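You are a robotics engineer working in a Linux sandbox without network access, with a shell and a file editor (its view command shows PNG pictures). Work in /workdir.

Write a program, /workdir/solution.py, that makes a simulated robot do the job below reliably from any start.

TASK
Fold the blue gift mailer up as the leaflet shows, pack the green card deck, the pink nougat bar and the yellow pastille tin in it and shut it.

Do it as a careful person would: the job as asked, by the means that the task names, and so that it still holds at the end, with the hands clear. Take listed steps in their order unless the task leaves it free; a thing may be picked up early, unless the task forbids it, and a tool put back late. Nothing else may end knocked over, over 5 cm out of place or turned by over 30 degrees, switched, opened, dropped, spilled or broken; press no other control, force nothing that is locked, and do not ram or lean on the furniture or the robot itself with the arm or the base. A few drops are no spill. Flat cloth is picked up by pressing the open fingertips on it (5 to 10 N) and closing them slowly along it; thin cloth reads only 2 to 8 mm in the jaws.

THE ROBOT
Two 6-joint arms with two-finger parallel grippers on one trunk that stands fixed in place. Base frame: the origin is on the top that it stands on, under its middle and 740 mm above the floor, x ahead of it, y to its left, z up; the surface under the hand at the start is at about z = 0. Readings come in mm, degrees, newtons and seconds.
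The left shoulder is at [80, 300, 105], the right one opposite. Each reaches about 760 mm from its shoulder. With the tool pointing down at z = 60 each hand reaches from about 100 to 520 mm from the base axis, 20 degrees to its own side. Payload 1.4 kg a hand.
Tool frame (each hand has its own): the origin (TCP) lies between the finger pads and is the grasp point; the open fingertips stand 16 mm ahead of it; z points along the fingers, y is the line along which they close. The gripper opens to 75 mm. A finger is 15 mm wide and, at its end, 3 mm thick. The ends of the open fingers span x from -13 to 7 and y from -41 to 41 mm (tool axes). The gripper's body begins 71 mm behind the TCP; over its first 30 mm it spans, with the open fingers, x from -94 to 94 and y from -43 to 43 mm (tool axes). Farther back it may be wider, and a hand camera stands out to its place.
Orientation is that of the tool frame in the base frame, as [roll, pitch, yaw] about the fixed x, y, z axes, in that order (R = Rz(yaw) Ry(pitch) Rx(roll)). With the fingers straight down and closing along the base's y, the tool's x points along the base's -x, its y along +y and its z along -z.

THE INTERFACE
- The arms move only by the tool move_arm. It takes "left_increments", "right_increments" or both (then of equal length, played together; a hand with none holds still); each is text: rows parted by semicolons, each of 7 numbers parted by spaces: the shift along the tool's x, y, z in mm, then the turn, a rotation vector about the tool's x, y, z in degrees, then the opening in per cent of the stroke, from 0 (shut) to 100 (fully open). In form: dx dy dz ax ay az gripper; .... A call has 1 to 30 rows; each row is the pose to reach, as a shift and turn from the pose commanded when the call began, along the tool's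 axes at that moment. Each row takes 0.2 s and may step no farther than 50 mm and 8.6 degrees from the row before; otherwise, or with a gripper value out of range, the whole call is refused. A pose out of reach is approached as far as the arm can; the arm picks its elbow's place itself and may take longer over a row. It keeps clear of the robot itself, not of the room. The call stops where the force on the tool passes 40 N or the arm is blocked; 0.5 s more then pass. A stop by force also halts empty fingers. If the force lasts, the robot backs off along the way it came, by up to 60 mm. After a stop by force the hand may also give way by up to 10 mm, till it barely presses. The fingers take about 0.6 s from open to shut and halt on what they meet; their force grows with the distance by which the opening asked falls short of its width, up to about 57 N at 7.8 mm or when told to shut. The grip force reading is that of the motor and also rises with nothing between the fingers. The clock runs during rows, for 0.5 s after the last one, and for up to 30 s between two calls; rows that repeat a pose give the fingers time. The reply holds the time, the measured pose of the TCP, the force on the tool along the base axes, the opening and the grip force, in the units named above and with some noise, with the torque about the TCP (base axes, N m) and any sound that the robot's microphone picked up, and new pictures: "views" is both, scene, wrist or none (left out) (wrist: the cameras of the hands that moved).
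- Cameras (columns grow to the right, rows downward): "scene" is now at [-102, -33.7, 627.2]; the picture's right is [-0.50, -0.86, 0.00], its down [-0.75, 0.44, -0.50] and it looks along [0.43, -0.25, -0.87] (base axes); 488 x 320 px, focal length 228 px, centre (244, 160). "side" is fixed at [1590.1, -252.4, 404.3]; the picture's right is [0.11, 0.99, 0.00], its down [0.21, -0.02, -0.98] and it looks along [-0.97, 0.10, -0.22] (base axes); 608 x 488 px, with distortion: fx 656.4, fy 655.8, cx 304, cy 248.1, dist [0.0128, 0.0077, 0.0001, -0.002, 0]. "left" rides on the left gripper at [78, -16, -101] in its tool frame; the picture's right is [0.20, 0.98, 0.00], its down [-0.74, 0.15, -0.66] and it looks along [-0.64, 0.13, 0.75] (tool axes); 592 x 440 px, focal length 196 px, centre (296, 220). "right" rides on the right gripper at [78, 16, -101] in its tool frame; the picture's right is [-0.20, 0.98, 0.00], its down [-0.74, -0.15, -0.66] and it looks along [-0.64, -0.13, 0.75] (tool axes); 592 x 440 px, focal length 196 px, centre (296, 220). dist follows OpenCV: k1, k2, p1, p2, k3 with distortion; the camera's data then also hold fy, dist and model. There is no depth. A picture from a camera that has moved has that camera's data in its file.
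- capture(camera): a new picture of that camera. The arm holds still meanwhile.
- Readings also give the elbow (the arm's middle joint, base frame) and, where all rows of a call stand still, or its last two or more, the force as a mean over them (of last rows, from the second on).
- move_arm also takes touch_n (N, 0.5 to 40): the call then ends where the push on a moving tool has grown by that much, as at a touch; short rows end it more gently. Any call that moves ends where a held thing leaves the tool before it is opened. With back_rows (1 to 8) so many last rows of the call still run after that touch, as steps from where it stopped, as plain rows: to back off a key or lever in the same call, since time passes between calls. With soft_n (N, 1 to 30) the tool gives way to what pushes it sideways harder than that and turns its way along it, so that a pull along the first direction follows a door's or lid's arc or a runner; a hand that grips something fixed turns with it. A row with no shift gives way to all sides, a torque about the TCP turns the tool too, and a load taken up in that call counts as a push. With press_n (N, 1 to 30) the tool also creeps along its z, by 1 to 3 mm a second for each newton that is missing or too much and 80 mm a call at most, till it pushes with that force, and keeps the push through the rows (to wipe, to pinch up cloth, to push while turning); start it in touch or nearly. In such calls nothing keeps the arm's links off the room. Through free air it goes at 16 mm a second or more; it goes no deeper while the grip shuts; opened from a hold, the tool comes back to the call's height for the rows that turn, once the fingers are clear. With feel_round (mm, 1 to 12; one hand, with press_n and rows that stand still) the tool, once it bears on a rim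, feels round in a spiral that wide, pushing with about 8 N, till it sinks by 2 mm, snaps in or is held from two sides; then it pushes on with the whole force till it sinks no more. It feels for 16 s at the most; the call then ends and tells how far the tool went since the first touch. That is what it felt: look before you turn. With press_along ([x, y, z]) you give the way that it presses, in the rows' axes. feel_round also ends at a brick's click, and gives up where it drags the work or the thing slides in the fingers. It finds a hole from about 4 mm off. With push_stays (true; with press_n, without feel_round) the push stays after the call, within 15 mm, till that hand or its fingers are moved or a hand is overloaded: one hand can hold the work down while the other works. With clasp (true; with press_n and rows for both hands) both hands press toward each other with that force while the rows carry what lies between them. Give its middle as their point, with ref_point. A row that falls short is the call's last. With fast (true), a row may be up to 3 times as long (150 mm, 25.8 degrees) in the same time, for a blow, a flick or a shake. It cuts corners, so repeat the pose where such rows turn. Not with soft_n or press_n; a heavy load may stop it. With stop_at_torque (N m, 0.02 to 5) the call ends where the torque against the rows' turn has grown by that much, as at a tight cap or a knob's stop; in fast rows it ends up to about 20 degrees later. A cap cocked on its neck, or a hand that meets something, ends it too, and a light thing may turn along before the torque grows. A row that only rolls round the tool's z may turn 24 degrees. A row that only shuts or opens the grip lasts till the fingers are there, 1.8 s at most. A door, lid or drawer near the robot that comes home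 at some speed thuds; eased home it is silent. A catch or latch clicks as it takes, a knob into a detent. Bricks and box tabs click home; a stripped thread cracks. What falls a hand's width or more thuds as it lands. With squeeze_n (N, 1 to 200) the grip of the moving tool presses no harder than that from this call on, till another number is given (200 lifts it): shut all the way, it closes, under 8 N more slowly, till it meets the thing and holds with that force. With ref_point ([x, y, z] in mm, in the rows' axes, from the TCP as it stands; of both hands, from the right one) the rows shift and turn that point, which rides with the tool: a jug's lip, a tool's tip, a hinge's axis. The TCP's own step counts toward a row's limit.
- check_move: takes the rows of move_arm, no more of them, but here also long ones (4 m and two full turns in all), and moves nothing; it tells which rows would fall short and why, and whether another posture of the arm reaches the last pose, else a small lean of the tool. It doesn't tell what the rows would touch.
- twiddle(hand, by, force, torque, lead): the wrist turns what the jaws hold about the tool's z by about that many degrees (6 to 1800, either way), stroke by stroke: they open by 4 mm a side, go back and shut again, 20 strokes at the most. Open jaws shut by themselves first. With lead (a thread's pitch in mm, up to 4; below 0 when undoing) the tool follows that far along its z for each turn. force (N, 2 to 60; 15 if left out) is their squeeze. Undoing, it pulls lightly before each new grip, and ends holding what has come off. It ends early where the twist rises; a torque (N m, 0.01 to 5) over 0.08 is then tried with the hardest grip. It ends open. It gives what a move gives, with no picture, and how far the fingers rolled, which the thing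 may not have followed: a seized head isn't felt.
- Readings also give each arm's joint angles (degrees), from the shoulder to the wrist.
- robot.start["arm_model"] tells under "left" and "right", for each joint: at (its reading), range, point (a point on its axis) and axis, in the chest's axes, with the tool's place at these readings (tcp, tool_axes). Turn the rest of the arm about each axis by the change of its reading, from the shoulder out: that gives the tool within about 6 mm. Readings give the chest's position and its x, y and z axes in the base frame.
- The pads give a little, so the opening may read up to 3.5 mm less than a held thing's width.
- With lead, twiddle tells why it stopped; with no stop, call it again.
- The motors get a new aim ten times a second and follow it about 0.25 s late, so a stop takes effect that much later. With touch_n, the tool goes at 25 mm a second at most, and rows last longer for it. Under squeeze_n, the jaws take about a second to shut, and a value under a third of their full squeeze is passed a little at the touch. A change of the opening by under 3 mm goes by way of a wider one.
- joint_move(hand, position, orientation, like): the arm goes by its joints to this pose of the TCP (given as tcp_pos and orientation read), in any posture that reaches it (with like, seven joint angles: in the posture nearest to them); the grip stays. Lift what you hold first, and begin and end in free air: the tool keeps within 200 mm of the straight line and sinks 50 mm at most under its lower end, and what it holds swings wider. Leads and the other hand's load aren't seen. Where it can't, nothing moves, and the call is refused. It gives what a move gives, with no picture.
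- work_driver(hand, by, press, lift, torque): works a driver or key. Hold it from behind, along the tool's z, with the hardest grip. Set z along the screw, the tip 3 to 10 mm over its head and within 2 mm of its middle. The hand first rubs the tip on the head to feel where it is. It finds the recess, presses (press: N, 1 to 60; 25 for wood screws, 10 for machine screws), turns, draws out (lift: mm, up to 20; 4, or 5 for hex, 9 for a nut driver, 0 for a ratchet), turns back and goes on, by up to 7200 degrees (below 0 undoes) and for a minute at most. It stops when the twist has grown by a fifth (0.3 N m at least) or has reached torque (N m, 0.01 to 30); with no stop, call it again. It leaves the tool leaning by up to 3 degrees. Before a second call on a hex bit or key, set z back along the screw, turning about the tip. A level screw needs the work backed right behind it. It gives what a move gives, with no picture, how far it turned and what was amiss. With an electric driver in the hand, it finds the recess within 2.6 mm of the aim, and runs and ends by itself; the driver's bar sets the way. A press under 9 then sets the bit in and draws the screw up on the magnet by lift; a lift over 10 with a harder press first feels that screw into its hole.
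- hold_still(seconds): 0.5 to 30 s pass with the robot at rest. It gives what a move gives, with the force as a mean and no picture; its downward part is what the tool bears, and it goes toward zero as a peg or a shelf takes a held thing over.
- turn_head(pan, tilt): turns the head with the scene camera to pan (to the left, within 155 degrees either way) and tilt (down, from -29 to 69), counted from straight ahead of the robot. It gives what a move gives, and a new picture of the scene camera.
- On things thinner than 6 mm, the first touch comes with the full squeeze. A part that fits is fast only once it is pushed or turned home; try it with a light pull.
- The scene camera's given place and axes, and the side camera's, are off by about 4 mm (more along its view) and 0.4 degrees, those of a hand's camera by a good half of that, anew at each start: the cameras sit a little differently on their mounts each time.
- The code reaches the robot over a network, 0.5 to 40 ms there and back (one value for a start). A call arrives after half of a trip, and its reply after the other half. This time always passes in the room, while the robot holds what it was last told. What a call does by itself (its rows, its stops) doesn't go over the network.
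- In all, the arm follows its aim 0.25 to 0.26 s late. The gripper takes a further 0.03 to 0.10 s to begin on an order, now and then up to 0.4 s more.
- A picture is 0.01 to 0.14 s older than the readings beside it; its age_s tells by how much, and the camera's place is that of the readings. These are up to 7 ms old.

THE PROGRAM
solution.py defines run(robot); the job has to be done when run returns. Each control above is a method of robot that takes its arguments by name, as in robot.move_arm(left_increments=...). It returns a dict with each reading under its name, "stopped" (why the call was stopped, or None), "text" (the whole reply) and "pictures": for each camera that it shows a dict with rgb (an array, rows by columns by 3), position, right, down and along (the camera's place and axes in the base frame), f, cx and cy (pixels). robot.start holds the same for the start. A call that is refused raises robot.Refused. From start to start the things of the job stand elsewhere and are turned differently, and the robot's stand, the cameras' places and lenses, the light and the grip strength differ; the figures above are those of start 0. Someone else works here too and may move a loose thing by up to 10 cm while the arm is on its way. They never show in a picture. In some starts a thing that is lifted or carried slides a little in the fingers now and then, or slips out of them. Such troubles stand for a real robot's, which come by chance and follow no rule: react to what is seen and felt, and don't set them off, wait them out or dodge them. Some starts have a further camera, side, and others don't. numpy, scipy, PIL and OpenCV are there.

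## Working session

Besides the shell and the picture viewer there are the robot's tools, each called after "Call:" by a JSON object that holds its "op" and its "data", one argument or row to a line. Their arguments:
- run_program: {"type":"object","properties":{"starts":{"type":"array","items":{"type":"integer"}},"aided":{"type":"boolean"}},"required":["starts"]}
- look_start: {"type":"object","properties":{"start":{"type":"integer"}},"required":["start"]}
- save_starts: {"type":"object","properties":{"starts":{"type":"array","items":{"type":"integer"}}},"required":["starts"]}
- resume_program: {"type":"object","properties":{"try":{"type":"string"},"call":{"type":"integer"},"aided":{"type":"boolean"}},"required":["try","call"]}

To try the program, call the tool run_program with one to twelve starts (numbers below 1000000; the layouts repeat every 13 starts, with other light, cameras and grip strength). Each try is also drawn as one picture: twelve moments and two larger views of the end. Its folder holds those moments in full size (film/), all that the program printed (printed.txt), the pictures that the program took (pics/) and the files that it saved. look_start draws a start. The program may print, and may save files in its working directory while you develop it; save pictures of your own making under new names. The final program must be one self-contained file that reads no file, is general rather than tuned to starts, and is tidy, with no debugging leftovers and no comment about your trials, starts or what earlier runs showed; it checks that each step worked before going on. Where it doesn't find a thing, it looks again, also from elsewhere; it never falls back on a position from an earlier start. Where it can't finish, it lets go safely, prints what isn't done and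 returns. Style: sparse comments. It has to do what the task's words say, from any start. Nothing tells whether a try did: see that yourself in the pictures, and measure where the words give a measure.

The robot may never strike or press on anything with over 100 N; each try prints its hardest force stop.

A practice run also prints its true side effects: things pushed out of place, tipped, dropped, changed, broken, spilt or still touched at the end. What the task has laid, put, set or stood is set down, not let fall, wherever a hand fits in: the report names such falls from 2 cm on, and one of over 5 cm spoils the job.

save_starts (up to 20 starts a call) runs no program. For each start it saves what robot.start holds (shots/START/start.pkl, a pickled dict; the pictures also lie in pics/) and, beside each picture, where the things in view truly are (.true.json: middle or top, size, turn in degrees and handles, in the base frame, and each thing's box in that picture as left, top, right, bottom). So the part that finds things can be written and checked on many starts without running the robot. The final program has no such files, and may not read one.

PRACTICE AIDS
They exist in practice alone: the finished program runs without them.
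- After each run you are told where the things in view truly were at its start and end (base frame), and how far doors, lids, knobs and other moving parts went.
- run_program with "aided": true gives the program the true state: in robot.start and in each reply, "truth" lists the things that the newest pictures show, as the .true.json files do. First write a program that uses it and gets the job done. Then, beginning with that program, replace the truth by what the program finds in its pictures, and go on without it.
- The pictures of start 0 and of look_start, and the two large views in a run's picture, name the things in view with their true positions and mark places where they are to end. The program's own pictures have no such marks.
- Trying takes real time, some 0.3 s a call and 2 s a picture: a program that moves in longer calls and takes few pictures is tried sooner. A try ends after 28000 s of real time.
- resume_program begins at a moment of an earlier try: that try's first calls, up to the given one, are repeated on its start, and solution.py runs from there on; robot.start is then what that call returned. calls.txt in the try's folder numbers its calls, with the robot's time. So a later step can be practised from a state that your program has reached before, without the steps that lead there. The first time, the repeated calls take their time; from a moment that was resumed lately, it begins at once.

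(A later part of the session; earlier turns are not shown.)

```bash
cd /workdir && cat src/c_rig.py
```

```text
# ---------------------------------------------------------------- moving

# A goal is a pose, reached on a straight line, or six joint angles, or None to stay.
Step = namedtuple("Step", "goal opening speed wait", defaults=(None, None, 100, 0))
ROW = 0.2
STIFFNESS = 1000 * np.array([300, 400, 440, 60, 18, 15])
REST = np.array([-25.0, -20, 112, 72, 90, 0])


def tool(tip, azimuth, lean=0.0, spin=0.0):
    """A hand whose fingers lean from straight down towards the azimuth. With no spin its camera is on top."""
    return shift(*tip) @ turn(azimuth * Z) @ turn(-lean * Y) @ turn(180 * X) @ turn(spin * Z)


def mirrored(hand, pose):
    """The left hand's counterpart of a right hand's pose in the mailer's frame."""
    return pose if hand == "right" else np.diag([-1, 1, 1, 1]) @ pose @ np.diag([1, -1, 1, 1])


FINGER_BALLS = np.array([[0, 1, -4, 4], [-4, 2, -16, 8], [-3, 3, -31, 8], [-20, 3, -31, 8], [-5, 6, -49, 11],
                         [-22, 6, -49, 11], [-39, 6, -51, 11], [-7, 10, -69, 14], [-32, 10, -69, 14],
                         [-57, 10, -70, 14], [-81, 10, -79, 14]], float)
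PALM_BALLS = np.array([[x, y, -95, 20] for x in (-79, -56, -32, -9) for y in (-26, 0, 26)]
                      + [[-45, 0, z, 35] for z in (-130, -158, -186)] + [[20, 0, -132, 15], [45, 0, -132, 15]], float)


def arm_balls(hand, q, tip, opening):
    """Spheres that fill a hand and its arm; those of the fingers come first."""
    finger = FINGER_BALLS + [0, opening / 2, 0, 0]
    balls = np.vstack([finger, finger * [1, -1, 1, 1], PALM_BALLS, [83, 16 * SIGN[hand], -127, 28]])
    chain = links(hand, q)
    arm = [apply(chain[3], [(0, 0, -WRIST), (20, 0, -35), (48, 0, 0)]),
           apply(chain[1], [(-60, 0, z) for z in range(0, 250, 50)]),
           apply(chain[0], [(0, 0, z) for z in range(0, 270, 53)])]
    return np.vstack([np.c_[apply(tip, balls[:, :3]), balls[:, 3]], np.c_[np.vstack(arm), np.full(14, 38)]])


def slab(pose, corners):
    low, high = corners.min(0), corners.max(0)
    return pose @ shift(*(low + high) / 2), (high - low) / 2


def strips(name):
    """Slabs that together cover a panel; a wing's slanted edge takes several."""
    edge = SAMPLES[OWNERS == list(PANELS).index(name)]
    bounds = np.linspace(edge[:, 0].min(), edge[:, 0].max(), 6 if "wing" in name else 2)
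    return [slab(np.eye(4), edge[(edge[:, 0] > a - 2) & (edge[:, 0] < b + 2)]) for a, b in zip(bounds, bounds[1:])]


STRIPS = [(name, *strip) for name in PANELS for strip in strips(name)]
FEET = np.array([[0, 0, 0], *[shoulder(hand) * [1, 1, 0] for hand in HANDS]])
BODY = [slab(shift(30) @ turn(-19.5 * Y), cuboid((-15, 15), (-15, 15), (0, 640))),
        slab(np.eye(4), cuboid((-42, 42), (-42, 42), (0, 50))),
        *[slab(shift(*foot), cuboid((-42, 42), (-42, 42), (0, 140))) for foot in FEET[1:]]]


class Rig:
    """The robot with what it believes about itself and the things round it."""

    def __init__(self, robot):
        self.robot, self.reply, self.belief = robot, dict(robot.start), Belief()
        self.asked = {hand: self.joints(hand) for hand in HANDS}
        self.openings = {hand: self.width(hand) for hand in HANDS}
        self.adrift = set(HANDS)
        self.fixtures = list(BODY)
        self.items, self.loads, self.packed = {}, {}, []
        self.table = None
        self.clicks = 0
        self.random = np.random.default_rng(0)

    def joints(self, hand):
        return np.delete(self.reply[hand + "_joint angles"], 2)

    def width(self, hand):
        return self.reply[hand + "_opening"]

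    def force(self, hand):
        return np.array(self.reply[hand + "_contact_force"])

    def pose(self, hand):
        return self.belief.hand(hand, self.joints(hand))

    def goal(self, hand):
        return self.belief.hand(hand, self.asked[hand])

    def call(self, control, **arguments):
        """Uses one of the robot's controls and returns the views that come with the reply."""
        reply = getattr(self.robot, control)(**arguments)
        self.reply = {**{key: self.reply[key] for key in self.robot.start}, **reply}
        self.clicks += "click" in reply["text"]
        state = [{hand: read(hand) for hand in HANDS} for read in (self.joints, self.width)]
        return [self.belief.mount(View(name, picture, *state))
                for name, picture in (reply.get("pictures") or {}).items() if name in PART]

    def look(self, *cameras):
        return [view for camera in cameras for view in self.call("capture", camera=camera)]

    def rows(self, plans):
        """Joint angles and openings, row by row; the hands take their n-th steps together."""
        rows = {hand: [(self.asked[hand], self.openings[hand])] for hand in plans}
        for steps in itertools.zip_longest(*plans.values(), fillvalue=Step()):
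            courses, count = [], 1
            for hand, step in zip(plans, steps):
                course = self.course(hand, rows[hand][-1][0], step.goal)
                marks = [links(hand, course(share))[4] for share in np.linspace(0, 1, 7)]
                for a, b in zip(marks, marks[1:]):
                    way = max(norm((b - a)[:3, 3]), min(5.8, step.speed / 20) * norm(turn_of(inv(a) @ b)))
                    count = max(count, int(np.ceil(6 * way / (step.speed * ROW))))
                courses.append(course)
            for hand, step, course in zip(plans, steps, courses):
                opening = rows[hand][-1][1]
                change = 0 if step.opening is None else step.opening - opening
                levels = max(1, abs(change) // 3.2)
                rows[hand] += [(course(i / count), opening + change * np.ceil(levels * i / count) / levels)
                               for i in range(1, count + 1)]
                rows[hand] += rows[hand][-1:] * round(max(s.wait for s in steps) / ROW)
        return rows

    def course(self, hand, q, goal):
        if goal is None or goal.ndim == 1:
            return lambda share: q if goal is None else q + share * (goal - q)
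        start = self.belief.hand(hand, q)

        def straight(share):
            joints, margin = self.belief.aim(hand, blend(start, goal, share))
            if margin < 0:
                raise Trouble(f"the {hand} hand cannot reach its place")
            return joints
        return straight

    def move(self, plans, **options):
        """Plays lists of steps by hand. Returns whether a touch that was asked for ended them."""
        rows = self.rows(plans)
        for first in range(1, min(map(len, rows.values())), 30):
            texts = {}
            for hand in plans:
                back, lines = inv(links(hand, self.asked[hand])[4] @ TIP_TO_TCP), []
                for self.asked[hand], self.openings[hand] in rows[hand][first:first + 30]:
                    change = back @ links(hand, self.asked[hand])[4] @ TIP_TO_TCP
                    grip = np.clip(100 * self.openings[hand] / STROKE, 0, 100)
                    lines.append(" ".join(f"{value:.3f}" for value in (*change[:3, 3], *turn_of(change), grip)))
                texts[hand + "_increments"] = "; ".join(lines)
            self.call("move_arm", **texts, **options)
            if self.reply["stopped"] or any("out of reach" in key for key in self.reply):
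                self.asked.update({hand: self.joints(hand) for hand in plans})
                self.adrift.update(plans)
                if self.reply["stopped"] and "touch_n" in options:
                    return True
                raise Trouble(f"a move ended early: {self.reply['stopped'] or 'out of reach'}")
        return False

    def go(self, hand, *steps, **options):
        return self.move({hand: steps}, **options)

    def anchor(self, hand):
        """Makes the robot's commanded pose known again after a stop."""
        if hand in self.adrift:
            tcp = links(hand, self.asked[hand])[4] @ TIP_TO_TCP
            angles = Rotation.from_matrix(tcp[:3, :3]).as_euler("xyz", degrees=True)
            self.call("joint_move", hand=hand, position=tcp[:3, 3].tolist(), orientation=angles.tolist())
            self.adrift.remove(hand)

    def obstacles(self, panels=None, skip=()):
        panels = self.belief.panels() if panels is None else panels
        return (self.fixtures + [(panels[name] @ pose, half) for name, pose, half in STRIPS if name not in skip]
                + [slab(pose, item_corners(name)) for name, pose in self.items.items() if name not in skip])

    def room(self, hand, opening, obstacles=None, other_q=None, floor=0.0):
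        """A function that tells how clear of everything an arm is at given joint angles."""
        other = OTHER[hand]
        other_q = self.asked[other] if other_q is None else other_q
        theirs = arm_balls(other, other_q, self.belief.hand(other, other_q), self.openings[other])
        slabs = [(shift(z=floor - 500), [2000, 2000, 500])] + (self.obstacles() if obstacles is None else obstacles)
        backs, halves = inv([pose for pose, _ in slabs]), np.array([half for _, half in slabs])

        def clearance(q):
            tip = self.belief.hand(hand, q)
            balls = arm_balls(hand, q, tip, opening)[:-6]
            if hand in self.loads:
                load = cuboid((-0.4, 0, 0.4), (-0.35, 0.35), (0,)) * ITEMS[self.loads[hand]]
                balls = np.vstack([balls, np.c_[apply(tip, load), np.full(len(load), 16)]])
            local = balls[:, :3] @ backs[:, :3, :3].transpose(0, 2, 1) + backs[:, None, :3, 3]
            gaps = np.vstack([norm(np.maximum(abs(local) - halves[:, None], 0), axis=2),
                              norm(balls[:, :3] - theirs[:, None, :3], axis=2) - theirs[:, 3:]])
            return min((gaps - balls[:, 3]).min(), 2 * body_gap(hand, q) + 4)
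        return clearance

    def route(self, hand, end, clearance):
        """Joint angles to pass through on a clear way to the end."""
        start = self.asked[hand]
        needs = [(q, clearance(q) - 3) for q in (start, end)]

        def free(q):
            return clearance(q) > min(14, *(need + abs(q - near).max() / 4 for near, need in needs))

        def open_way(a, b):
            shares = np.linspace(0, 1, 3 + int((abs(b - a) * [2, 2, 2, 1.3, 1, 0.7]).max() / 4))[1:-1]
            return all(free(a + share * (b - a)) for share in self.random.permutation(shares))

        if open_way(start, end):
            return [end]
        trees = [[[start]], [[end]]]
        for attempt in range(1500):
            spread = min(1.5, 0.3 + attempt / 100) * np.array([20, 18, 18, 22, 22, 25])
            via = start + self.random.uniform() * (end - start) + self.random.normal([0, -0.7, 0, 0, 0, 0]) * spread
            via = np.clip(via, np.maximum(LOW + 4, [-70, -30, 40, -90, 0, -120]), HIGH - 4)
            if not free(via):
                continue
            joined = [next((way + [via] for way in sorted(tree, key=lambda w: norm(w[-1] - via) + 30 * len(w))[:3]
                            if open_way(way[-1], via)), None) for tree in trees]
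            if all(joined):
                return joined[0][1:] + joined[1][-2::-1]
            for tree, way in zip(trees, joined):
                tree += [way] if way else []
        raise Trouble(f"the {hand} hand finds no clear way")

    def travel(self, hand, goal, opening=None):
        """Goes through free air to a pose or to joint angles."""
        end, margin = (goal, 1) if goal.ndim == 1 else self.belief.aim(hand, goal)
        if margin < 0:
            raise Trouble(f"the {hand} hand cannot reach its place")
        opening = self.openings[hand] if opening is None else opening
        if abs(end - self.asked[hand]).max() < 0.01 and opening == self.openings[hand]:
            return
        clearance = self.room(hand, self.width(hand) if hand in self.loads else opening)
        for spare in (2, 1, 0):
            way = self.route(hand, end, clearance)
            try:
                self.go(hand, Step(opening=opening), *[Step(q, speed=220) for q in way])
                return self.anchor(hand)
            except Trouble:
                if not spare:
                    raise

    def ease(self, hand, poses, clearance=None):
        """The least of the joint margins and clearances at these poses."""
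        least = np.inf
        for pose in poses:
            q, margin = self.belief.aim(hand, pose)
            least = min(least, 2 * margin, clearance(q) if clearance and margin > 0 else 2 * body_gap(hand, q) + 4)
            if least < -10:
                break
        return least

    def best(self, options, score, enough=10):
        """The first option that scores enough, or else the one that scores most."""
        scored = []
        for option in options:
            scored.append((score(option), option))
            if scored[-1][0] >= enough:
                break
        if not scored:
            raise Trouble("there is no room to work")
        return max(scored, key=lambda pair: pair[0])

    def pushing(self, hand, pose, force, point=(0, 0, 0)):
        """The pose to ask of the soft arm so that it stays at a pose while a point of the hand exerts a force."""
        q = self.belief.aim(hand, pose)[0]
        slopes = [apply(links(hand, q + d)[4] - links(hand, q)[4], point) / 0.01 for d in 0.01 * np.eye(6)]
        return self.belief.hand(hand, q + np.degrees(np.degrees(slopes @ np.asarray(force)) / STIFFNESS))

    def press(self, hand, pose, level, force):
        """Lowers the fingertips from just above a pose onto a surface till they push with about that force."""
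        idle, tips = self.force(hand)[2], cuboid((-5, 5), np.array([-1, 1]) * (self.width(hand) / 2 + 1.5), (0,))
        pose = shift(z=level - apply(pose, tips)[:, 2].min()) @ pose
        for depth in range(0, 21, 3):
            self.go(hand, Step(self.pushing(hand, shift(z=-depth) @ pose, -8 * Z), speed=40))
            if self.force(hand)[2] - idle > 5 and (self.pose(hand) - self.goal(hand))[2, 3] > 2:
                break
        else:
            raise Trouble(f"the {hand} hand feels nothing under it")
        q, sunk = self.joints(hand), level - (1.8 if self.width(hand) > 5 else 0.5)
        self.belief.learn(hand, lambda e: apply(self.belief.hand(hand, q, e), tips)[:, 2].min() - sunk, 0.4)
        self.go(hand, Step(self.pushing(hand, pose, -force * Z), speed=40))
```

```bash
cd /workdir && cat src/a_geom.py
```

```text
"""Folds the blue gift mailer, packs the deck, the nougat bar and the tin in it and shuts it.

Lengths are in mm, angles in degrees and poses are 4 x 4 matrices. A hand's pose is that of the
point between its fingertips. The mailer's frame lies under the middle of its base, with x towards
its right wall and y towards its lid.
"""
import itertools
from collections import namedtuple

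import cv2
import numpy as np
from numpy.linalg import inv, norm
from scipy import ndimage
from scipy.optimize import minimize
from scipy.spatial.transform import Rotation

X, Y, Z = np.eye(3)
HANDS = ("left", "right")
SIGN = {"left": -1, "right": 1}
OTHER = {"left": "right", "right": "left"}


class Trouble(Exception):
    """A step that did not work."""


# ---------------------------------------------------------------- geometry

def sin(deg):
    return np.sin(np.radians(deg))


def cos(deg):
    return np.cos(np.radians(deg))


def heading(v):
    return np.degrees(np.arctan2(v[1], v[0]))


def wrap(deg):
    return (deg + 180) % 360 - 180


def shift(x=0.0, y=0.0, z=0.0):
    pose = np.eye(4)
    pose[:3, 3] = x, y, z
    return pose


def turn(vector, about=None):
    pose = np.eye(4)
    pose[:3, :3] = cv2.Rodrigues(np.radians(np.asarray(vector, float)))[0]
    if about is not None:
        pose[:3, 3] = about - pose[:3, :3] @ about
    return pose


def turn_of(pose):
    return Rotation.from_matrix(pose[:3, :3]).as_rotvec(degrees=True)


def planar(x, y, yaw):
    return shift(x, y) @ turn(yaw * Z)


def apply(pose, points):
    return np.asarray(points, float) @ pose[:3, :3].T + pose[:3, 3]


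def blend(a, b, share):
    pose = a @ turn(share * turn_of(inv(a) @ b))
    pose[:3, 3] += share * (b[:3, 3] - a[:3, 3])
    return pose


def cuboid(xs, ys, zs):
    return np.array(list(itertools.product(xs, ys, zs)), float)


def to_segment(points, a, b):
    share = np.clip((points - a) @ (b - a) / ((b - a) @ (b - a)), 0, 1)
    return norm(points - a - share[:, None] * (b - a), axis=1)


# ---------------------------------------------------------------- the arms

LOW = np.array([-148.0, -88, 2, -88, 2, -118])
HIGH = np.array([173.0, 118, 175, 88, 178, 118])
UPPER, FORE, WRIST = 264.0, np.array([-60.0, 0, 245]), 74.0
WRIST_TO_TIP = np.array([45.0, 0, 182.3])
TIP_TO_TCP = shift(-1, 0, -16)
STROKE = 75.0
MAST = [(30 * X, 600 * Z - 182 * X, 21), (0 * Z, 80 * Z, 36)]
# Sections of a finger: z, least x and thickness.
FINGER = [(0, -5, 1.5), (-16, -15, 3.5), (-27, -25, 5.5), (-56, -57, 16), (-70, -93, 21), (-80, -93, 21)]
# Spheres round the camera, the wrist and the housing, which the robot keeps off its own body.
BULK = np.array([(77, 0, -117, 38), (-45, 0, -180, 42)]
                + [(x, s * y, -86, 32) for x, y in ((-75, 34), (-45, 48), (-10, 32)) for s in (1, -1)], float)


def shoulder(hand):
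    return np.array([60.0, -300 * SIGN[hand], 105.1])


def links(hand, q):
    """Poses of the shoulder, elbow, forearm's end, wrist and fingertips."""
    s = SIGN[hand]
    chain = [shift(*shoulder(hand)) @ turn(s * q[0] * Z) @ shift(20) @ turn(q[1] * Y)]
    chain.append(chain[-1] @ shift(z=UPPER) @ turn(q[2] * Y))
    chain.append(chain[-1] @ shift(*FORE) @ turn(q[3] * Y))
    chain.append(chain[-1] @ shift(z=WRIST))
    chain.append(chain[-1] @ turn(s * (q[4] - 90) * X) @ turn(s * q[5] * Z) @ shift(*WRIST_TO_TIP))
    return chain


def solve(hand, pose):
    """Joint angles for a pose, and how far they keep from the limits."""
    s = SIGN[hand]
    wrist = apply(pose, -WRIST_TO_TIP) - shoulder(hand)
    swing = heading(wrist)
    back = turn(-swing * Z)
    rest = back @ pose
    pitch = heading(rest[[2, 0], 2]) % 360
    rest = turn(-pitch * Y) @ rest
    side = heading([rest[2, 2], -rest[1, 2]])
    roll = heading((turn(-side * X) @ rest)[:2, 0])
    x, _, z = apply(back, wrist) - [20 + WRIST * sin(pitch), 0, WRIST * cos(pitch)]
    span, fore = np.hypot(x, z), norm(FORE)
    bend = np.degrees(np.arccos(np.clip((span ** 2 - UPPER ** 2 - fore ** 2) / (2 * UPPER * fore), -1, 1)))
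    lift = heading([z, x]) - heading([UPPER + fore * cos(bend), fore * sin(bend)])
    elbow = bend - heading(FORE[[2, 0]])
    q = np.array([s * swing, lift, elbow, pitch - lift - elbow, 90 + s * side, s * roll])
    return q, min((q - LOW).min(), (HIGH - q).min(), (UPPER + fore - 6 - span) / 2)


def body_gap(hand, q):
    """Clearance of the hand from its own arm and from the mast."""
    chain = links(hand, q)
    balls = apply(chain[4], BULK[:, :3])
    bars = [(chain[0][:3, 3], chain[1][:3, 3], 36), (shoulder(hand) * [1, 1, 0], shoulder(hand), 54), *MAST]
    return min((to_segment(balls, a, b) - BULK[:, 3] - radius).min() for a, b, radius in bars)


def hand_shapes(hand, opening):
    """Corners of the convex parts of a hand in its own frame."""
    shapes = []
    for s, sections in itertools.product((1, -1), (FINGER[:4], FINGER[3:])):
        shapes.append(np.vstack([cuboid((x, 5 - z / 40), (s * opening / 2, s * (opening / 2 + thick)), (z,))
                                 for z, x, thick in sections]))
    shapes.append(cuboid((-95, 7), (-43, 43), (-111, -80)))
    shapes.append(np.array([(32 * cos(a) - 45, 32 * sin(a), z) for a in range(0, 360, 45) for z in (-215, -111)]))
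    shapes.append(cuboid((66, 100), (-20, 20), (-145, -110)) + 16 * SIGN[hand] * Y)
    shapes.append(cuboid((-20, 70), (-5, 5), (-140, -125)) + 10 * SIGN[hand] * Y)
    return shapes


def arm_shapes(hand, q):
    chain = links(hand, q)
    return [apply(chain[0], cuboid((-34, 34), (-36, 36), (-40, UPPER))),
            apply(chain[1], cuboid((-90, 34), (-42, 42), (-34, 60))),
            apply(chain[1], cuboid((-92, -28), (-34, 34), (0, 275))),
            apply(chain[3], cuboid((-32, 78), (-34, 34), (-WRIST - 30, 32))),
            cuboid((-42, 42), (-42, 42), (-105, 0)) + shoulder(hand)]


# ---------------------------------------------------------------- the mailer

CARD = 3.0
PIVOT = CARD / 2


def make_panels():
    """name: parent, point on the crease, axis of the crease, outline in the flat blank."""
    def whole(half):
        return half + [(-x, y) for x, y in half[::-1]]

    ear = [(90, 57), (135, 56.5), (140, 61), (140, 108), (117, 124), (90, 124.5)]
    wing = [(82, 129), (95, 131), (108, 136), (120, 144.5), (133, 156), (146.5, 172), (146.5, 202.5), (82, 225)]
    tuck = [(79.5, 231.6), (79.5, 273), (77.5, 283), (72.5, 290.5), (65, 295.7), (56, 297.5)]
    panels = {"base": (None, (0, 0), X, whole([(93, -54), (93, 54)])),
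              "front": ("base", (0, -54), -X, whole([(90, -127), (90, -54)])),
              "back": ("base", (0, 54), X, whole([(90, 54), (90, 127)])),
              "lid": ("back", (0, 127), X, whole([(83, 127), (83, 231.6)])),
              "tuck": ("lid", (0, 231.6), X, whole(tuck))}
    for side, s in SIGN.items():
        for name, parent, outline in (
                ("front ear", "front", [(x, -y) for x, y in ear[::-1]]),
                ("back ear", "back", ear),
                ("wing", "lid", wing),
                ("outer", "base", [(93, -54), (166.4, -54), (166.4, 54), (93, 54)]),
                ("top", f"{side} outer", [(166.4, -51), (173, -51), (173, 51), (166.4, 51)]),
                ("inner", f"{side} top", [(173, -51), (243.5, -48), (243.5, 48), (173, 51)])):
            panels[f"{side} {name}"] = (parent, (s * outline[0][0], 0), -s * Y, [(s * x, y) for x, y in outline[::s]])
    return {name: (parent, np.array([*point, PIVOT]), axis, np.array([(x, y, PIVOT) for x, y in outline]))
            for name, (parent, point, axis, outline) in panels.items()}


PANELS = make_panels()
CREASES = list(PANELS)[1:]
ITEMS = {"green card deck": (88, 57, 16), "pink nougat bar": (115, 36, 16), "yellow pastille tin": (75, 50, 16)}


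def fold(angles, base=np.eye(4)):
    """For each panel, the pose that takes it from the flat blank to where these angles put it."""
    poses = {"base": base}
    for name in CREASES:
        parent, point, axis, _ = PANELS[name]
        poses[name] = poses[parent] @ turn(angles.get(name, 0) * axis, point)
    return poses
```

```bash
cd /workdir && cat src/d_start.py
```

```text
# ---------------------------------------------------------------- finding and shifting things

HEAD = (0, 62)
SLIDE_DRAG = 5.0
WORK_AREA = [(120, -150), (170, -255), (290, -255), (310, 0), (280, 305), (150, 305), (120, 200)]
FLAT = np.vstack([SAMPLES[::3], cuboid(range(-60, 61, 40), range(-100, 281, 40), (PIVOT,))])


def survey(rig):
    """Draws the arms back and finds the blank, the table, the leaflet and the items."""
    rig.move({hand: [Step(np.r_[rig.asked[hand][0], REST[1:]], STROKE, 200), Step(REST, speed=200)] for hand in HANDS})
    for hand in HANDS:
        rig.anchor(hand)
    view = locate_blank(rig)
    leaflet = find_leaflet(view, rig.belief.panels())
    if leaflet is not None:
        pan = np.clip(heading((leaflet - view.pose)[:, 3]), -120, 120)
        leaflet = find_leaflet(rig.call("turn_head", pan=pan, tilt=HEAD[1])[0], rig.belief.panels())
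        rig.call("turn_head", pan=HEAD[0], tilt=HEAD[1])
    if leaflet is not None:
        rig.fixtures.append((leaflet @ shift(z=-60), LEAFLET_HALF + 60 * Z))
    views = [view]
    for hand in HANDS:
        calibrate(rig, hand)
        views += rig.look("scene")
        rig.travel(hand, REST)
    note_items(rig, [rig.belief.mount(view) for view in views])
    rig.table = find_table(views, rig.belief.panels())


def locate_blank(rig):
    for pan, tilt in (HEAD, (-35, 55), (35, 55)):
        view, = rig.call("turn_head", pan=pan, tilt=tilt)
        pose, share = find_blank(view)
        rig.belief.expect_box(pose, 10)
        if share > 0.35 and rig.belief.fit([view]) > 0.6:
            if (pan, tilt) != HEAD:
                rig.call("turn_head", pan=HEAD[0], tilt=HEAD[1])
            return view
    raise Trouble("the mailer is not in sight")


def check(rig, *cameras, moved=0.0):
    """Brings the mailer's place and angles up to date, searching wider if it is not where it was."""
    belief, views = rig.belief, rig.look(*cameras)
    belief.cov[PLACE, PLACE] += np.diag([1, 1, 0.16]) * moved ** 2
    before = belief.mean.copy(), belief.cov.copy()
    if belief.fit(views) < 0.55:
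        belief.mean, belief.cov = before
        head = [view for view in views if view.name == "scene"] or rig.look("scene")
        belief.expect_box(find_moved(belief.mount(head[0]), belief), 8)
        if belief.fit(head) < 0.5:
            raise Trouble("the mailer is not as it should be")
        belief.fit(views)
    return views


def calibrate(rig, hand):
    """Learns an arm's errors from pictures of the blank taken in different postures."""
    edges = apply(rig.belief.box, SAMPLES[::10])
    clearance, options, views = rig.room(hand, STROKE, floor=35), [], []
    for x, y, z, azimuth, lean, spin in rig.random.uniform((-200, -200, 70, 0, 0, 0), (200, 200, 130, 360, 40, 360),
                                                           (2500, 6)):
        pose = tool(edges.mean(0) + [x, y, z], azimuth, lean, spin)
        rays = apply(inv(pose), edges) - [77, 0, -117]
        worth = ((rays @ [-0.64, 0, 0.75] > 0.68 * norm(rays, axis=1)) / norm(rays, axis=1)).sum()
        options.append((worth, pose))
    options = [(worth, solve(hand, pose)[0]) for worth, pose in sorted(options, key=lambda option: -option[0])[:1000]
               if rig.ease(hand, [pose], clearance) > 12]
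    for _ in options[:3]:
        taken = [REST] + [view.joints[hand] for view in views]
        rig.travel(hand, max(options, key=lambda o: o[0] ** 2 * min(100, *norm(o[1] - taken, axis=1)))[1])
        views += check(rig, hand)
    if views:
        find_fingertips(rig.belief, views)
        note_items(rig, [rig.belief.mount(view) for view in views])


def note_items(rig, views):
    for view, name in itertools.product(views, ITEMS):
        pose = None if name in rig.packed else find_item(view, name)
        if pose is not None:
            rig.items[name] = pose


def seek(rig, name):
    """Looks for an item with the head, and then with the hands' cameras all round."""
    rig.items.pop(name, None)
    for swing in (REST[0], -60, 10, 45):
        for hand in HANDS:
            joints = np.r_[swing, REST[1:]]
            if rig.room(hand, STROKE)(joints) > 5:
                rig.travel(hand, joints, STROKE)
        for camera in ("scene", *HANDS):
            note_items(rig, rig.look(camera))
            if name in rig.items:
                return
    raise Trouble(f"the {name} is not in sight")


GRIP_HEIGHT = 4.0
GRASPS = [tool(GRIP_HEIGHT * Z, azimuth, lean, 180) for lean in (0, 15, -15, 30) for azimuth in (0, 180)]


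def handling_ease(rig, hand, name, pose):
    if solve(hand, pose)[1] < -5:
        return -100
    clearance = rig.room(hand, ITEMS[name][1] + 12, rig.obstacles(skip=[name]), REST, floor=-20)
    return rig.ease(hand, [shift(z=height) @ pose for height in (12, 60)], clearance)


def pick(rig, name, hands=HANDS):
    """Takes an item off the table. Returns the hand and its pose in the item's frame."""
    width = ITEMS[name][1]
    for _ in range(6):
        if name not in rig.items:
            seek(rig, name)
        pose = rig.items[name]
        near = sorted(hands, key=lambda hand: norm(pose[:3, 3] - shoulder(hand)))
        _, (hand, grasp) = rig.best(itertools.product(near, GRASPS),
                                    lambda option: handling_ease(rig, option[0], name, pose @ option[1]))
        rig.travel(OTHER[hand], REST)
        rig.travel(hand, shift(z=55) @ pose @ grasp, STROKE)
        seen = find_item(rig.look(hand)[0], name)
        if seen is None:
            del rig.items[name]
            continue
        rig.items[name] = seen = seen @ turn(180 * Z * (seen[:, 0] @ pose[:, 0] < 0))
        if norm((seen - pose)[:3, 3]) > 25 or rig.ease(hand, [seen @ grasp, shift(z=50) @ seen @ grasp]) < 0:
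            hands = HANDS
            continue
        rig.go(hand, Step(shift(z=25) @ seen @ grasp, min(STROKE, width + 22)), Step(seen @ grasp, speed=60, wait=0.2),
               Step(opening=0, wait=1), Step(shift(z=50) @ seen @ grasp), squeeze_n=30)
        del rig.items[name]
        if holds(rig, hand, name):
            rig.loads[hand] = name
            return hand, grasp
        rig.go(hand, Step(opening=STROKE))
    raise Trouble(f"the {name} could not be picked up")


def holds(rig, hand, name):
    return abs(rig.width(hand) - ITEMS[name][1] + 1) < 6


def set_down(rig, hand, pose, above, gap):
    """Carries a hand's load to a pose and lets go there. Returns whether it got there."""
    name = rig.loads[hand]
    try:
        rig.travel(hand, shift(z=above) @ pose)
        if holds(rig, hand, name):
            rig.go(hand, Step(shift(z=12) @ pose), Step(shift(z=-1.5) @ pose, speed=30))
    except Trouble:
        if holds(rig, hand, name):
            raise
    arrived = holds(rig, hand, name)
    del rig.loads[hand]
    rig.go(hand, Step(opening=ITEMS[name][1] + gap, wait=0.6), Step(shift(z=above) @ pose if arrived else None))
    return arrived


def inside_table(rig, points):
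    return sample(rig.table, cells(points))


def fixture_gap(rig, points):
    return min([norm(np.maximum(abs(apply(inv(pose), points)) - half, 0), axis=1).min()
                for pose, half in rig.fixtures[len(BODY):]], default=np.inf)


def distances(outlines):
    free = np.ones(GRID.shape[:2], np.uint8)
    for outline in outlines:
        cv2.fillConvexPoly(free, cv2.convexHull(np.int32(np.round(cells(outline)))), 0)
    return CELL * ndimage.distance_transform_edt(free)


def set_aside(rig, name, outlines):
    """Puts an item on a free spot of the table outside these outlines."""
    corners, origin = item_corners(name), rig.items[name]
    away = distances(outlines + [cuboid((-45, 45), (-45, 45), (0,)) + foot for foot in FEET]
                     + [apply(pose, item_corners(other)) for other, pose in rig.items.items() if other != name])
    rim = cuboid((-0.5, 0, 0.5), (-0.5, 0.5), (0,)) * ITEMS[name]
    spots = GRID[::4, ::4][(away[::4, ::4] > 45) & (rig.table[::4, ::4] > 45)]
    spots = spots[norm(spots - FEET[1:, None], axis=2).min(0) > 170]
    spots = spots[np.argsort(norm(spots - origin[:3, 3], axis=1) - 4 * np.minimum(inside_table(rig, spots), 120))]
    places = [planar(x, y, yaw) for x, y, _ in spots for yaw in range(0, 360, 30)]
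    places = [place for place in places if sample(away, cells(apply(place, rim)), 99).min() > 25
              and fixture_gap(rig, apply(place, corners)) > 15]

    def choose(hands, grasp):
        return rig.best(itertools.product(places, hands), lambda o: handling_ease(rig, o[1], name, o[0] @ grasp))[1]

    hands = [hand for hand in HANDS if any(handling_ease(rig, hand, name, origin @ grasp) > 4 for grasp in GRASPS)]
    hand, grasp = pick(rig, name, choose(hands or HANDS, GRASPS[0])[1:])
    place, _ = choose([hand], grasp)
    if set_down(rig, hand, place @ grasp, 50, 16):
        rig.items[name] = place


def clear_area(rig, boxes):
    """Sets aside the items that lie in the work area or where the flat blank would be at any of these poses."""
    outlines = [WORK_AREA] + [apply(box, panel[3]) for box in boxes for panel in PANELS.values()]
    away = distances(outlines)
    for name in list(ITEMS) * 3:
        if name not in rig.items:
            seek(rig, name)
        if sample(away, cells(apply(rig.items[name], item_corners(name))), 99).min() < 15:
            set_aside(rig, name, outlines)


def slide_way(rig, goal):
    """Poses on a way for the flat blank that keeps it off the leaflet, the robot's feet and the table's edge."""
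    start = rig.belief.box

    def way(bow):
        return [shift(*4 * share * (1 - share) * bow) @ blend(start, goal, share) for share in np.linspace(0, 1, 17)]

    def cost(bow):
        sweep = np.array([apply(box, FLAT) for box in way(bow)])
        total = norm(bow) / 2 + 40 * sum(norm(sweep - pose[:3, 3], axis=2).min() < 70 for pose in rig.items.values())
        for box, points in zip(way(bow), sweep):
            total += 5 * max(0, 25 - fixture_gap(rig, points)) + max(0, 70 - norm(points - FEET[:, None], axis=2).min())
            total += 3 * max(0, 90 - inside_table(rig, apply(box, [30 * Y]))[0])
        return total

    return way(min(cuboid(range(-120, 121, 30), range(-120, 121, 30), (0,)), key=cost))


def dabbing(hand, point):
    """A pose that presses a fingertip on a point from straight under the wrist, as far as reach allows."""
    reach = (point - shoulder(hand))[:2]
    return tool(point, heading(reach), np.interp(norm(reach), (170, 260, 450, 620), (0, 12, 12, 35)), 180)


def best_stroke(rig, way):
    """Poses by hand for the longest part of a way along which two fingertips can lead the blank."""
    spots = [(0, 0), (0, -95), (0, 100), (0, 180), (0, 265)]
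    spots += [(s * x, y) for x, y in ((130, 0), (210, 0), (112, -88), (112, 88), (110, 185)) for s in (1, -1)]
    tracks = {}
    for hand, spot in itertools.product(HANDS, spots):
        clearance = rig.room(hand, 0, rig.fixtures, REST, floor=-20)
        tracks[hand, spot] = list(itertools.takewhile(
            lambda pose: (inside_table(rig, pose[None, :3, 3])[0] > 25
                          and rig.ease(hand, [pose, shift(z=40) @ pose], clearance) > 8),
            [dabbing(hand, apply(box, [*spot, CARD])) for box in way]))

    def stroke(pair):
        def apart(poses):
            clearance = rig.room("left", 0, [], rig.belief.aim("right", poses[1])[0], floor=-50)
            return norm((poses[0] - poses[1])[:3, 3]) > 400 or clearance(rig.belief.aim("left", poses[0])[0]) > 20
        return list(itertools.takewhile(apart, zip(*[tracks[key] for key in zip(HANDS, pair)])))

    pairs = sorted(itertools.permutations(spots, 2), key=lambda pair: -norm(np.subtract(*pair)))
    _, pair = rig.best([pair for pair in pairs if norm(np.subtract(*pair)) > 200], lambda p: len(stroke(p)), len(way))
    return dict(zip(HANDS, zip(*stroke(pair))))


def slide(rig, goal):
    """Slides the flat blank to a pose with a fingertip of each hand pressed on it."""
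    for _ in range(8):
        miss = inv(rig.belief.box) @ goal
        if norm(miss[:3, 3]) < 10 and abs(turn_of(miss)[2]) < 3:
            return
        way = slide_way(rig, goal)
        clear_area(rig, way)
        tracks, plans = best_stroke(rig, way), {}
        if len(tracks.get("left", ())) < 2:
            break
        for hand in HANDS:
            if rig.ease(OTHER[hand], tracks[OTHER[hand]][:1], rig.room(OTHER[hand], 0, [], floor=-50)) < 30:
                rig.travel(hand, REST)
        for hand in HANDS:
            rig.travel(hand, shift(z=35) @ tracks[hand][0], 0)
        check(rig, *HANDS, moved=1)
        if norm((rig.belief.box - way[0])[:3, 3]) > 10:
            continue
        for hand, poses in tracks.items():
            rig.press(hand, poses[0], CARD, 7)
            pulls = [SLIDE_DRAG * (b - a)[:3, 3] / (norm((b - a)[:3, 3]) + 0.1) for a, b in zip(poses, poses[1:])]
            plans[hand] = [Step(rig.pushing(hand, pose, pull - 8 * Z), speed=70) for pose, pull in zip(poses[1:], pulls)]
        rig.move(plans)
        rig.move({hand: [Step(poses[-1]), Step(shift(z=40) @ poses[-1])] for hand, poses in tracks.items()})
        rig.belief.expect_box(way[len(plans["left"])], 12)
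        check(rig, "scene", *HANDS)
    raise Trouble("the blank could not be slid to where both hands reach it")
```

```bash
cd /workdir && sed -n 1,290p src/b_see.py
```

```text
# ---------------------------------------------------------------- pictures

def outline_samples():
    points, normals, owners = [], [], []
    for index, (_, _, _, outline) in enumerate(PANELS.values()):
        for a, b in zip(outline, np.roll(outline, -1, 0)):
            length = norm(b - a)
            for along in np.linspace(2.5, length - 2.5, int(length / 5)):
                points.append(a + (b - a) * along / length)
                normals.append(np.cross(b - a, Z) / length)
                owners.append(index)
    return np.array(points), np.array(normals), np.array(owners)


def hangs_on(panel, crease):
    return panel is not None and (panel == crease or hangs_on(PANELS[panel][0], crease))


SAMPLES, NORMALS, OWNERS = outline_samples()
CARRIES = np.array([[hangs_on(panel, crease) for crease in CREASES] for panel in PANELS])


def twist(values):
    return shift(*values[:3]) @ turn(values[3:6])


def sample(image, pixels, outside=0.0):
    return ndimage.map_coordinates(image, [pixels[..., 1], pixels[..., 0]], order=1, cval=outside, output=float)


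class View:
    """A picture with the state of the arms when it was taken."""

    def __init__(self, name, picture, joints, openings):
        self.name, self.joints, self.openings = name, joints, openings
        self.rgb = np.asarray(picture["rgb"], np.float32)
        self.focal, self.centre = picture["f"], np.array([picture["cx"], picture["cy"]]) - 0.5
        self.given = shift(*picture["position"])
        axes = np.column_stack([picture["right"], picture["down"], picture["along"]])
        self.given[:3, :3] = Rotation.from_matrix(axes).as_matrix()
        self.pose = self.given
        self.hidden = self.colour = self.tint = self.blue = None

    def balance(self, grey):
        self.colour = cv2.GaussianBlur(self.rgb, (0, 0), 0.7) * (grey.mean() / grey).astype(np.float32)
        red, _, blue = cv2.split(self.colour)
        self.tint = blue - red
        self.blue = np.clip((self.tint / (blue + red + 20) - 0.13) / 0.12, 0, 1)

    def colours_at(self, points, image):
        """Colours of these points, and which of them are in sight."""
        pixels = self.project(points)
        return np.stack([sample(plane, pixels) for plane in cv2.split(image)], -1), sample(self.hidden, pixels, 1) == 0

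    def project(self, points):
        local = (points - self.pose[:3, 3]) @ self.pose[:3, :3]
        return self.centre + self.focal * local[..., :2] / np.maximum(local[..., 2:], 1)

    def cover(self, shapes):
        """Mask of the pixels that these convex shapes take up."""
        mask = np.zeros(self.rgb.shape[:2], np.uint8)
        for corners in shapes:
            depth = (corners - self.pose[:3, 3]) @ self.pose[:3, 2] - 15
            if depth.min() < 0:
                i, j = np.nonzero(np.outer(depth > 0, depth < 0))
                cuts = corners[i] + (corners[j] - corners[i]) * (depth[i] / (depth[i] - depth[j]))[:, None]
                corners = np.vstack([corners[depth > 0], cuts])
            if len(corners):
                hull = cv2.convexHull(np.round(16 * self.project(corners)).astype(np.int32))
                cv2.fillConvexPoly(mask, hull, 1, shift=4)
        return mask

    def card(self, poses):
        return self.cover([apply(poses[name], PANELS[name][3]) for name in PANELS])

    def edge_on(self, poses):
        """Mask round the panels that show their cut edge rather than a face."""
        shapes = []
        for name, (_, _, _, outline) in PANELS.items():
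            sight = apply(inv(poses[name]), self.pose[:3, 3]) - outline.mean(0)
            if abs(sight[2]) < 0.14 * norm(sight) and "top" not in name:
                shapes.append(apply(poses[name], np.vstack([outline - 4 * Z, outline + 4 * Z])))
        return self.cover(shapes)


ARM_SPREAD = np.r_[1, 1.2, 1.2, 2, 2, 2, [0.4] * 6, [0.4] * 3, 10, 6, 6, 0.4, 0.4, 0.1,
                   2, 2, 2, 1, 1, 1, 2, 2, 2, 0.2, 0.2, 0.2]
HEAD_SPREAD = np.r_[3, 3, 6, 0.4, 0.4, 0.4]
VIEW_SPREAD = np.r_[0.7, 0.7, 0.7, 0.15, 0.15, 0.15]
PART = {"left": slice(0, 33), "right": slice(33, 66), "scene": slice(66, 72)}
PLACE, ANGLES = slice(72, 75), slice(75, 91)


class Belief:
    """Kalman estimate of the errors of arms and cameras, the mailer's place and its crease angles."""

    def __init__(self):
        spread = np.r_[ARM_SPREAD, ARM_SPREAD, HEAD_SPREAD, 10, 10, 3, [0.1] * len(CREASES)]
        self.mean, self.cov = np.zeros(len(spread)), np.diag(spread ** 2)
        self.greys = {name: [] for name in PART}

    @property
    def box(self):
        return planar(*self.mean[PLACE])

    @property
    def angles(self):
        return dict(zip(CREASES, self.mean[ANGLES]))

    def panels(self, changes=None):
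        return fold({**self.angles, **(changes or {})}, self.box)

    def assume(self, index, value, spread):
        self.mean[index] = value
        self.cov[index], self.cov[:, index] = 0, 0
        self.cov[index, index] = spread ** 2

    def expect(self, crease, angle, spread):
        self.assume(ANGLES.start + CREASES.index(crease), angle, spread)

    def expect_box(self, pose, spread):
        for i, value in enumerate((*pose[:2, 3], heading(pose[:, 0]))):
            self.assume(PLACE.start + i, value, spread if i < 2 else spread / 2.5)

    def hand(self, hand, q, errors=None):
        """Where a hand truly is when its joints read q."""
        e = self.mean[PART[hand]] if errors is None else errors
        fore = sin(q[1] + q[2] - 14)
        load = np.r_[0, e[12:15] * [sin(q[1]) + 0.6 * fore, fore, sin(q[1:4].sum())], 0, 0]
        tip = links(hand, q + e[:6] + e[6:12] * np.radians(q - [50, 0, 120, 40, 90, 0]) + load)[4]
        return shift(*e[15:18]) @ turn(e[18:21], shoulder(hand)) @ tip @ twist(e[21:27])

    def aim(self, hand, pose):
        """The joint angles to ask for so that the hand truly gets to a pose, and their margin."""
        asked = pose
        for _ in range(3):
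            q, _ = solve(hand, asked)
            asked = links(hand, q)[4] @ inv(self.hand(hand, q)) @ pose
        return solve(hand, asked)

    def camera(self, view, errors):
        if view.name == "scene":
            return view.given @ twist(errors)
        q = view.joints[view.name]
        return self.hand(view.name, q, errors) @ inv(links(view.name, q)[4]) @ view.given @ twist(errors[27:])

    def camera_slopes(self, view):
        errors = self.mean[PART[view.name]]
        back = inv(self.camera(view, errors))
        moves = [back @ self.camera(view, errors + step) for step in 0.01 * np.eye(len(errors))]
        return np.array([[*m[:3, 3], *np.degrees([m[2, 1], m[0, 2], m[1, 0]])] for m in moves]).T / 0.01

    def mount(self, view):
        """Gives a view its corrected pose and the mask of what the robot hides."""
        view.pose = self.camera(view, self.mean[PART[view.name]])
        shapes = []
        for hand in HANDS:
            q = view.joints[hand]
            tip = self.hand(hand, q)
            parts = hand_shapes(hand, view.openings[hand])
            shapes += [apply(tip, part) for part in (parts[:-2] if hand == view.name else parts)]
            shapes += [part + self.mean[PART[hand]][15:18] for part in arm_shapes(hand, q)]
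        shapes.append(cuboid((-50, 45), (-45, 45), (0, 15)))
        margin = 3 if view.name == "scene" else 11
        view.hidden = cv2.dilate(view.cover(shapes), np.ones((margin, margin), np.uint8))
        colours, seen = view.colours_at(GRID[40:120:2, 70:230:2], view.rgb)
        seen &= (colours.min(-1) > 70) & (colours.max(-1) < np.minimum(1.3 * colours.min(-1), 253))
        if seen.sum() > 100:
            self.greys[view.name].append(np.median(colours[seen] / colours[seen].mean(1, keepdims=True), 0))
        view.balance(np.median(self.greys[view.name] or [np.ones(3)], 0))
        return view

    def contour(self, view):
        """Pixels on the mailer's silhouette, their normals, and their slopes by camera and mailer."""
        poses = self.panels()
        stack = np.array(list(poses.values()))[OWNERS]
        up, points = stack[:, :3, 2], np.einsum("nij,nj->ni", stack[:, :3, :3], SAMPLES) + stack[:, :3, 3]
        facing = np.sign(((view.pose[:3, 3] - points) * up).sum(1))[:, None]
        points = points + PIVOT * facing * up
        pixels = view.project(points)
        along = view.project(points + np.cross(up, np.einsum("nij,nj->ni", stack[:, :3, :3], NORMALS))) - pixels
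        weight = np.clip(norm(along, axis=1), 0, 1)
        normals = facing * along[:, ::-1] * [-1, 1] / (norm(along, axis=1)[:, None] + 1e-9)
        local, card = apply(inv(view.pose), points), view.card(poses)
        gap = (1.5 + 2 * view.focal / np.maximum(local[:, 2:], 30)) * normals
        blind = view.hidden | view.edge_on(poses)
        keep = ((local[:, 2] > 30) & (sample(blind, pixels, 1) == 0) & (sample(card, pixels - gap) > 0.5)
                & (sample(card, pixels + gap, 1) < 0.5) & (sample(card, pixels + 2 * gap, 1) < 0.5))
        points, local, normals = points[keep], local[keep], normals[keep]
        slope = view.focal / local[:, 2:] * np.c_[normals, -(normals * local[:, :2]).sum(1) / local[:, 2]]
        by_camera = -np.c_[slope, np.radians(np.cross(local, slope))]
        slope = slope @ view.pose[:3, :3].T
        hinges = [(self.box[:3, 3], Z)]
        hinges += [(apply(poses[c], PANELS[c][1]), poses[c][:3, :3] @ PANELS[c][2]) for c in CREASES]
        by_turns = np.radians([np.cross(points - point, slope) @ axis for point, axis in hinges]).T
        by_turns[:, 1:] *= CARRIES[OWNERS[keep]]
        return pixels[keep], normals, weight[keep], by_camera, np.c_[slope[:, :2], by_turns]

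    @staticmethod
    def edge_offsets(view, pixels, normals, reach):
        """How far along each normal the blue ends in the picture, and where that was found."""
        offsets = np.arange(-np.ceil(reach.max()) - 5, np.ceil(reach.max()) + 5.1, 0.5)
        lines = pixels[:, None] + normals[:, None] * offsets[:, None]
        blue = ndimage.uniform_filter1d(sample(view.blue, lines), 5, axis=1)
        blind = ndimage.maximum_filter1d(sample(view.hidden, lines, 1), 9, axis=1) > 0
        drop = (np.roll(blue, 4, 1) - np.roll(blue, -4, 1)) * ~blind * (abs(offsets) <= reach[:, None])
        rows, best = np.arange(len(pixels)), (drop - 0.25 * abs(offsets) / reach[:, None]).argmax(1)
        fall = -np.gradient(sample(view.tint, lines), axis=1) * (abs(offsets - offsets[best, None]) <= 2.5)
        fall = np.maximum(fall - 0.5 * fall.max(1, keepdims=True), 0)
        found = (drop[rows, best] > 0.6) & (fall.sum(1) > 0)
        return (fall * offsets).sum(1) / (fall.sum(1) + 1e-9), found

    def fit(self, views):
        """Takes in the mailer's edges in these views. Returns the share of them that matched."""
        size = len(self.mean)
        prior = np.diag(np.r_[np.zeros(size), np.tile(VIEW_SPREAD, len(views)) ** 2])
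        prior[:size, :size] = self.cov
        start = np.r_[self.mean, np.zeros(6 * len(views))]
        state, stiffness = start.copy(), inv(prior)
        chains = [self.camera_slopes(view) for view in views]
        for scale in (2.5, 2.5, 1.7, 1.1, 0.7, 0.4, 0.2, 0.1, 0):
            matrix, pull, matched, total = stiffness.copy(), stiffness @ (start - state), 0, 1e-9
            for k, (view, chain) in enumerate(zip(views, chains)):
                own = slice(size + 6 * k, size + 6 * k + 6)
                view.pose = self.camera(view, self.mean[PART[view.name]]) @ twist(state[own])
                pixels, normals, weight, by_camera, by_mailer = self.contour(view)
                if not len(pixels):
                    continue
                slopes = np.zeros((len(pixels), len(state)))
                slopes[:, PART[view.name]], slopes[:, own] = by_camera @ chain, by_camera
                slopes[:, PLACE.start:size] = by_mailer
                reach = 2.5 + scale * np.minimum(np.sqrt((slopes @ prior * slopes).sum(1)), 16)
                miss, found = self.edge_offsets(view, pixels, normals, reach)
                matched, total = matched + weight @ found, total + weight.sum()
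                weight = weight * found / (1 + (4 * miss / reach) ** 2) / (0.5 + reach / 4) ** 2
                matrix += slopes.T @ (weight[:, None] * slopes)
                pull += slopes.T @ (weight * miss)
            state += np.linalg.solve(matrix, pull)
            self.mean = state[:size].copy()
        self.cov = inv(matrix)[:size, :size]
        return matched / total

    def learn(self, hand, measure, spread):
        """Takes in that measure(errors of this arm) should be zero."""
        errors = self.mean[PART[hand]]
        miss = np.atleast_1d(measure(errors))
        slopes = np.zeros((len(miss), len(self.mean)))
        slopes[:, PART[hand]] = np.array([measure(errors + d) - miss for d in 0.01 * np.eye(len(errors))]).T / 0.01
        gain = self.cov @ slopes.T @ inv(slopes @ self.cov @ slopes.T + spread ** 2 * np.eye(len(miss)))
        self.mean, self.cov = self.mean - gain @ miss, self.cov - gain @ slopes @ self.cov


CELL = 5.0
GRID = np.stack([*np.meshgrid(np.arange(-200, 800, CELL), np.arange(-750, 750, CELL), indexing="ij"),
                 np.zeros((200, 300))], -1)


def cells(points):
    """Column and row of points in maps laid out like GRID."""
    return (np.asarray(points)[..., :2] - GRID[0, 0, :2])[..., ::-1] / CELL


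def find_blank(view):
    """Best place of the flat blank in a view of the table, and the share of it that shows blue."""
    pixels = view.project(GRID + CARD * Z)
    votes = ((2 * sample(view.blue, pixels) - 1) * (1 - sample(view.hidden, pixels, 1))).astype(np.float32)
    best = []
    for yaw in range(0, 360, 4):
        stencil = np.zeros((131, 131), np.float32)
        for _, _, _, outline in PANELS.values():
            corners = 65 + apply(turn(yaw * Z), outline)[:, 1::-1] / CELL
            cv2.fillConvexPoly(stencil, np.round(corners).astype(np.int32), 1)
        score = cv2.filter2D(votes, -1, stencil / stencil.sum(), borderType=cv2.BORDER_CONSTANT)
        best.append((score.max(), *GRID.reshape(-1, 3)[score.argmax(), :2], yaw))
    share, *place = max(best)
    return planar(*place), share


def agreement(views, panels):
    """How much more blue than other colours shows where these panels would be."""
    return sum(((2 * view.blue - 1) * (view.card(panels) > view.hidden)).sum() for view in views)


def find_moved(view, belief):
    """Best place of the mailer, folded as it is, within a hand's length of where it was."""
    if abs(belief.mean[ANGLES]).max() < 20:
        return find_blank(view)[0]
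    best = belief.box
```

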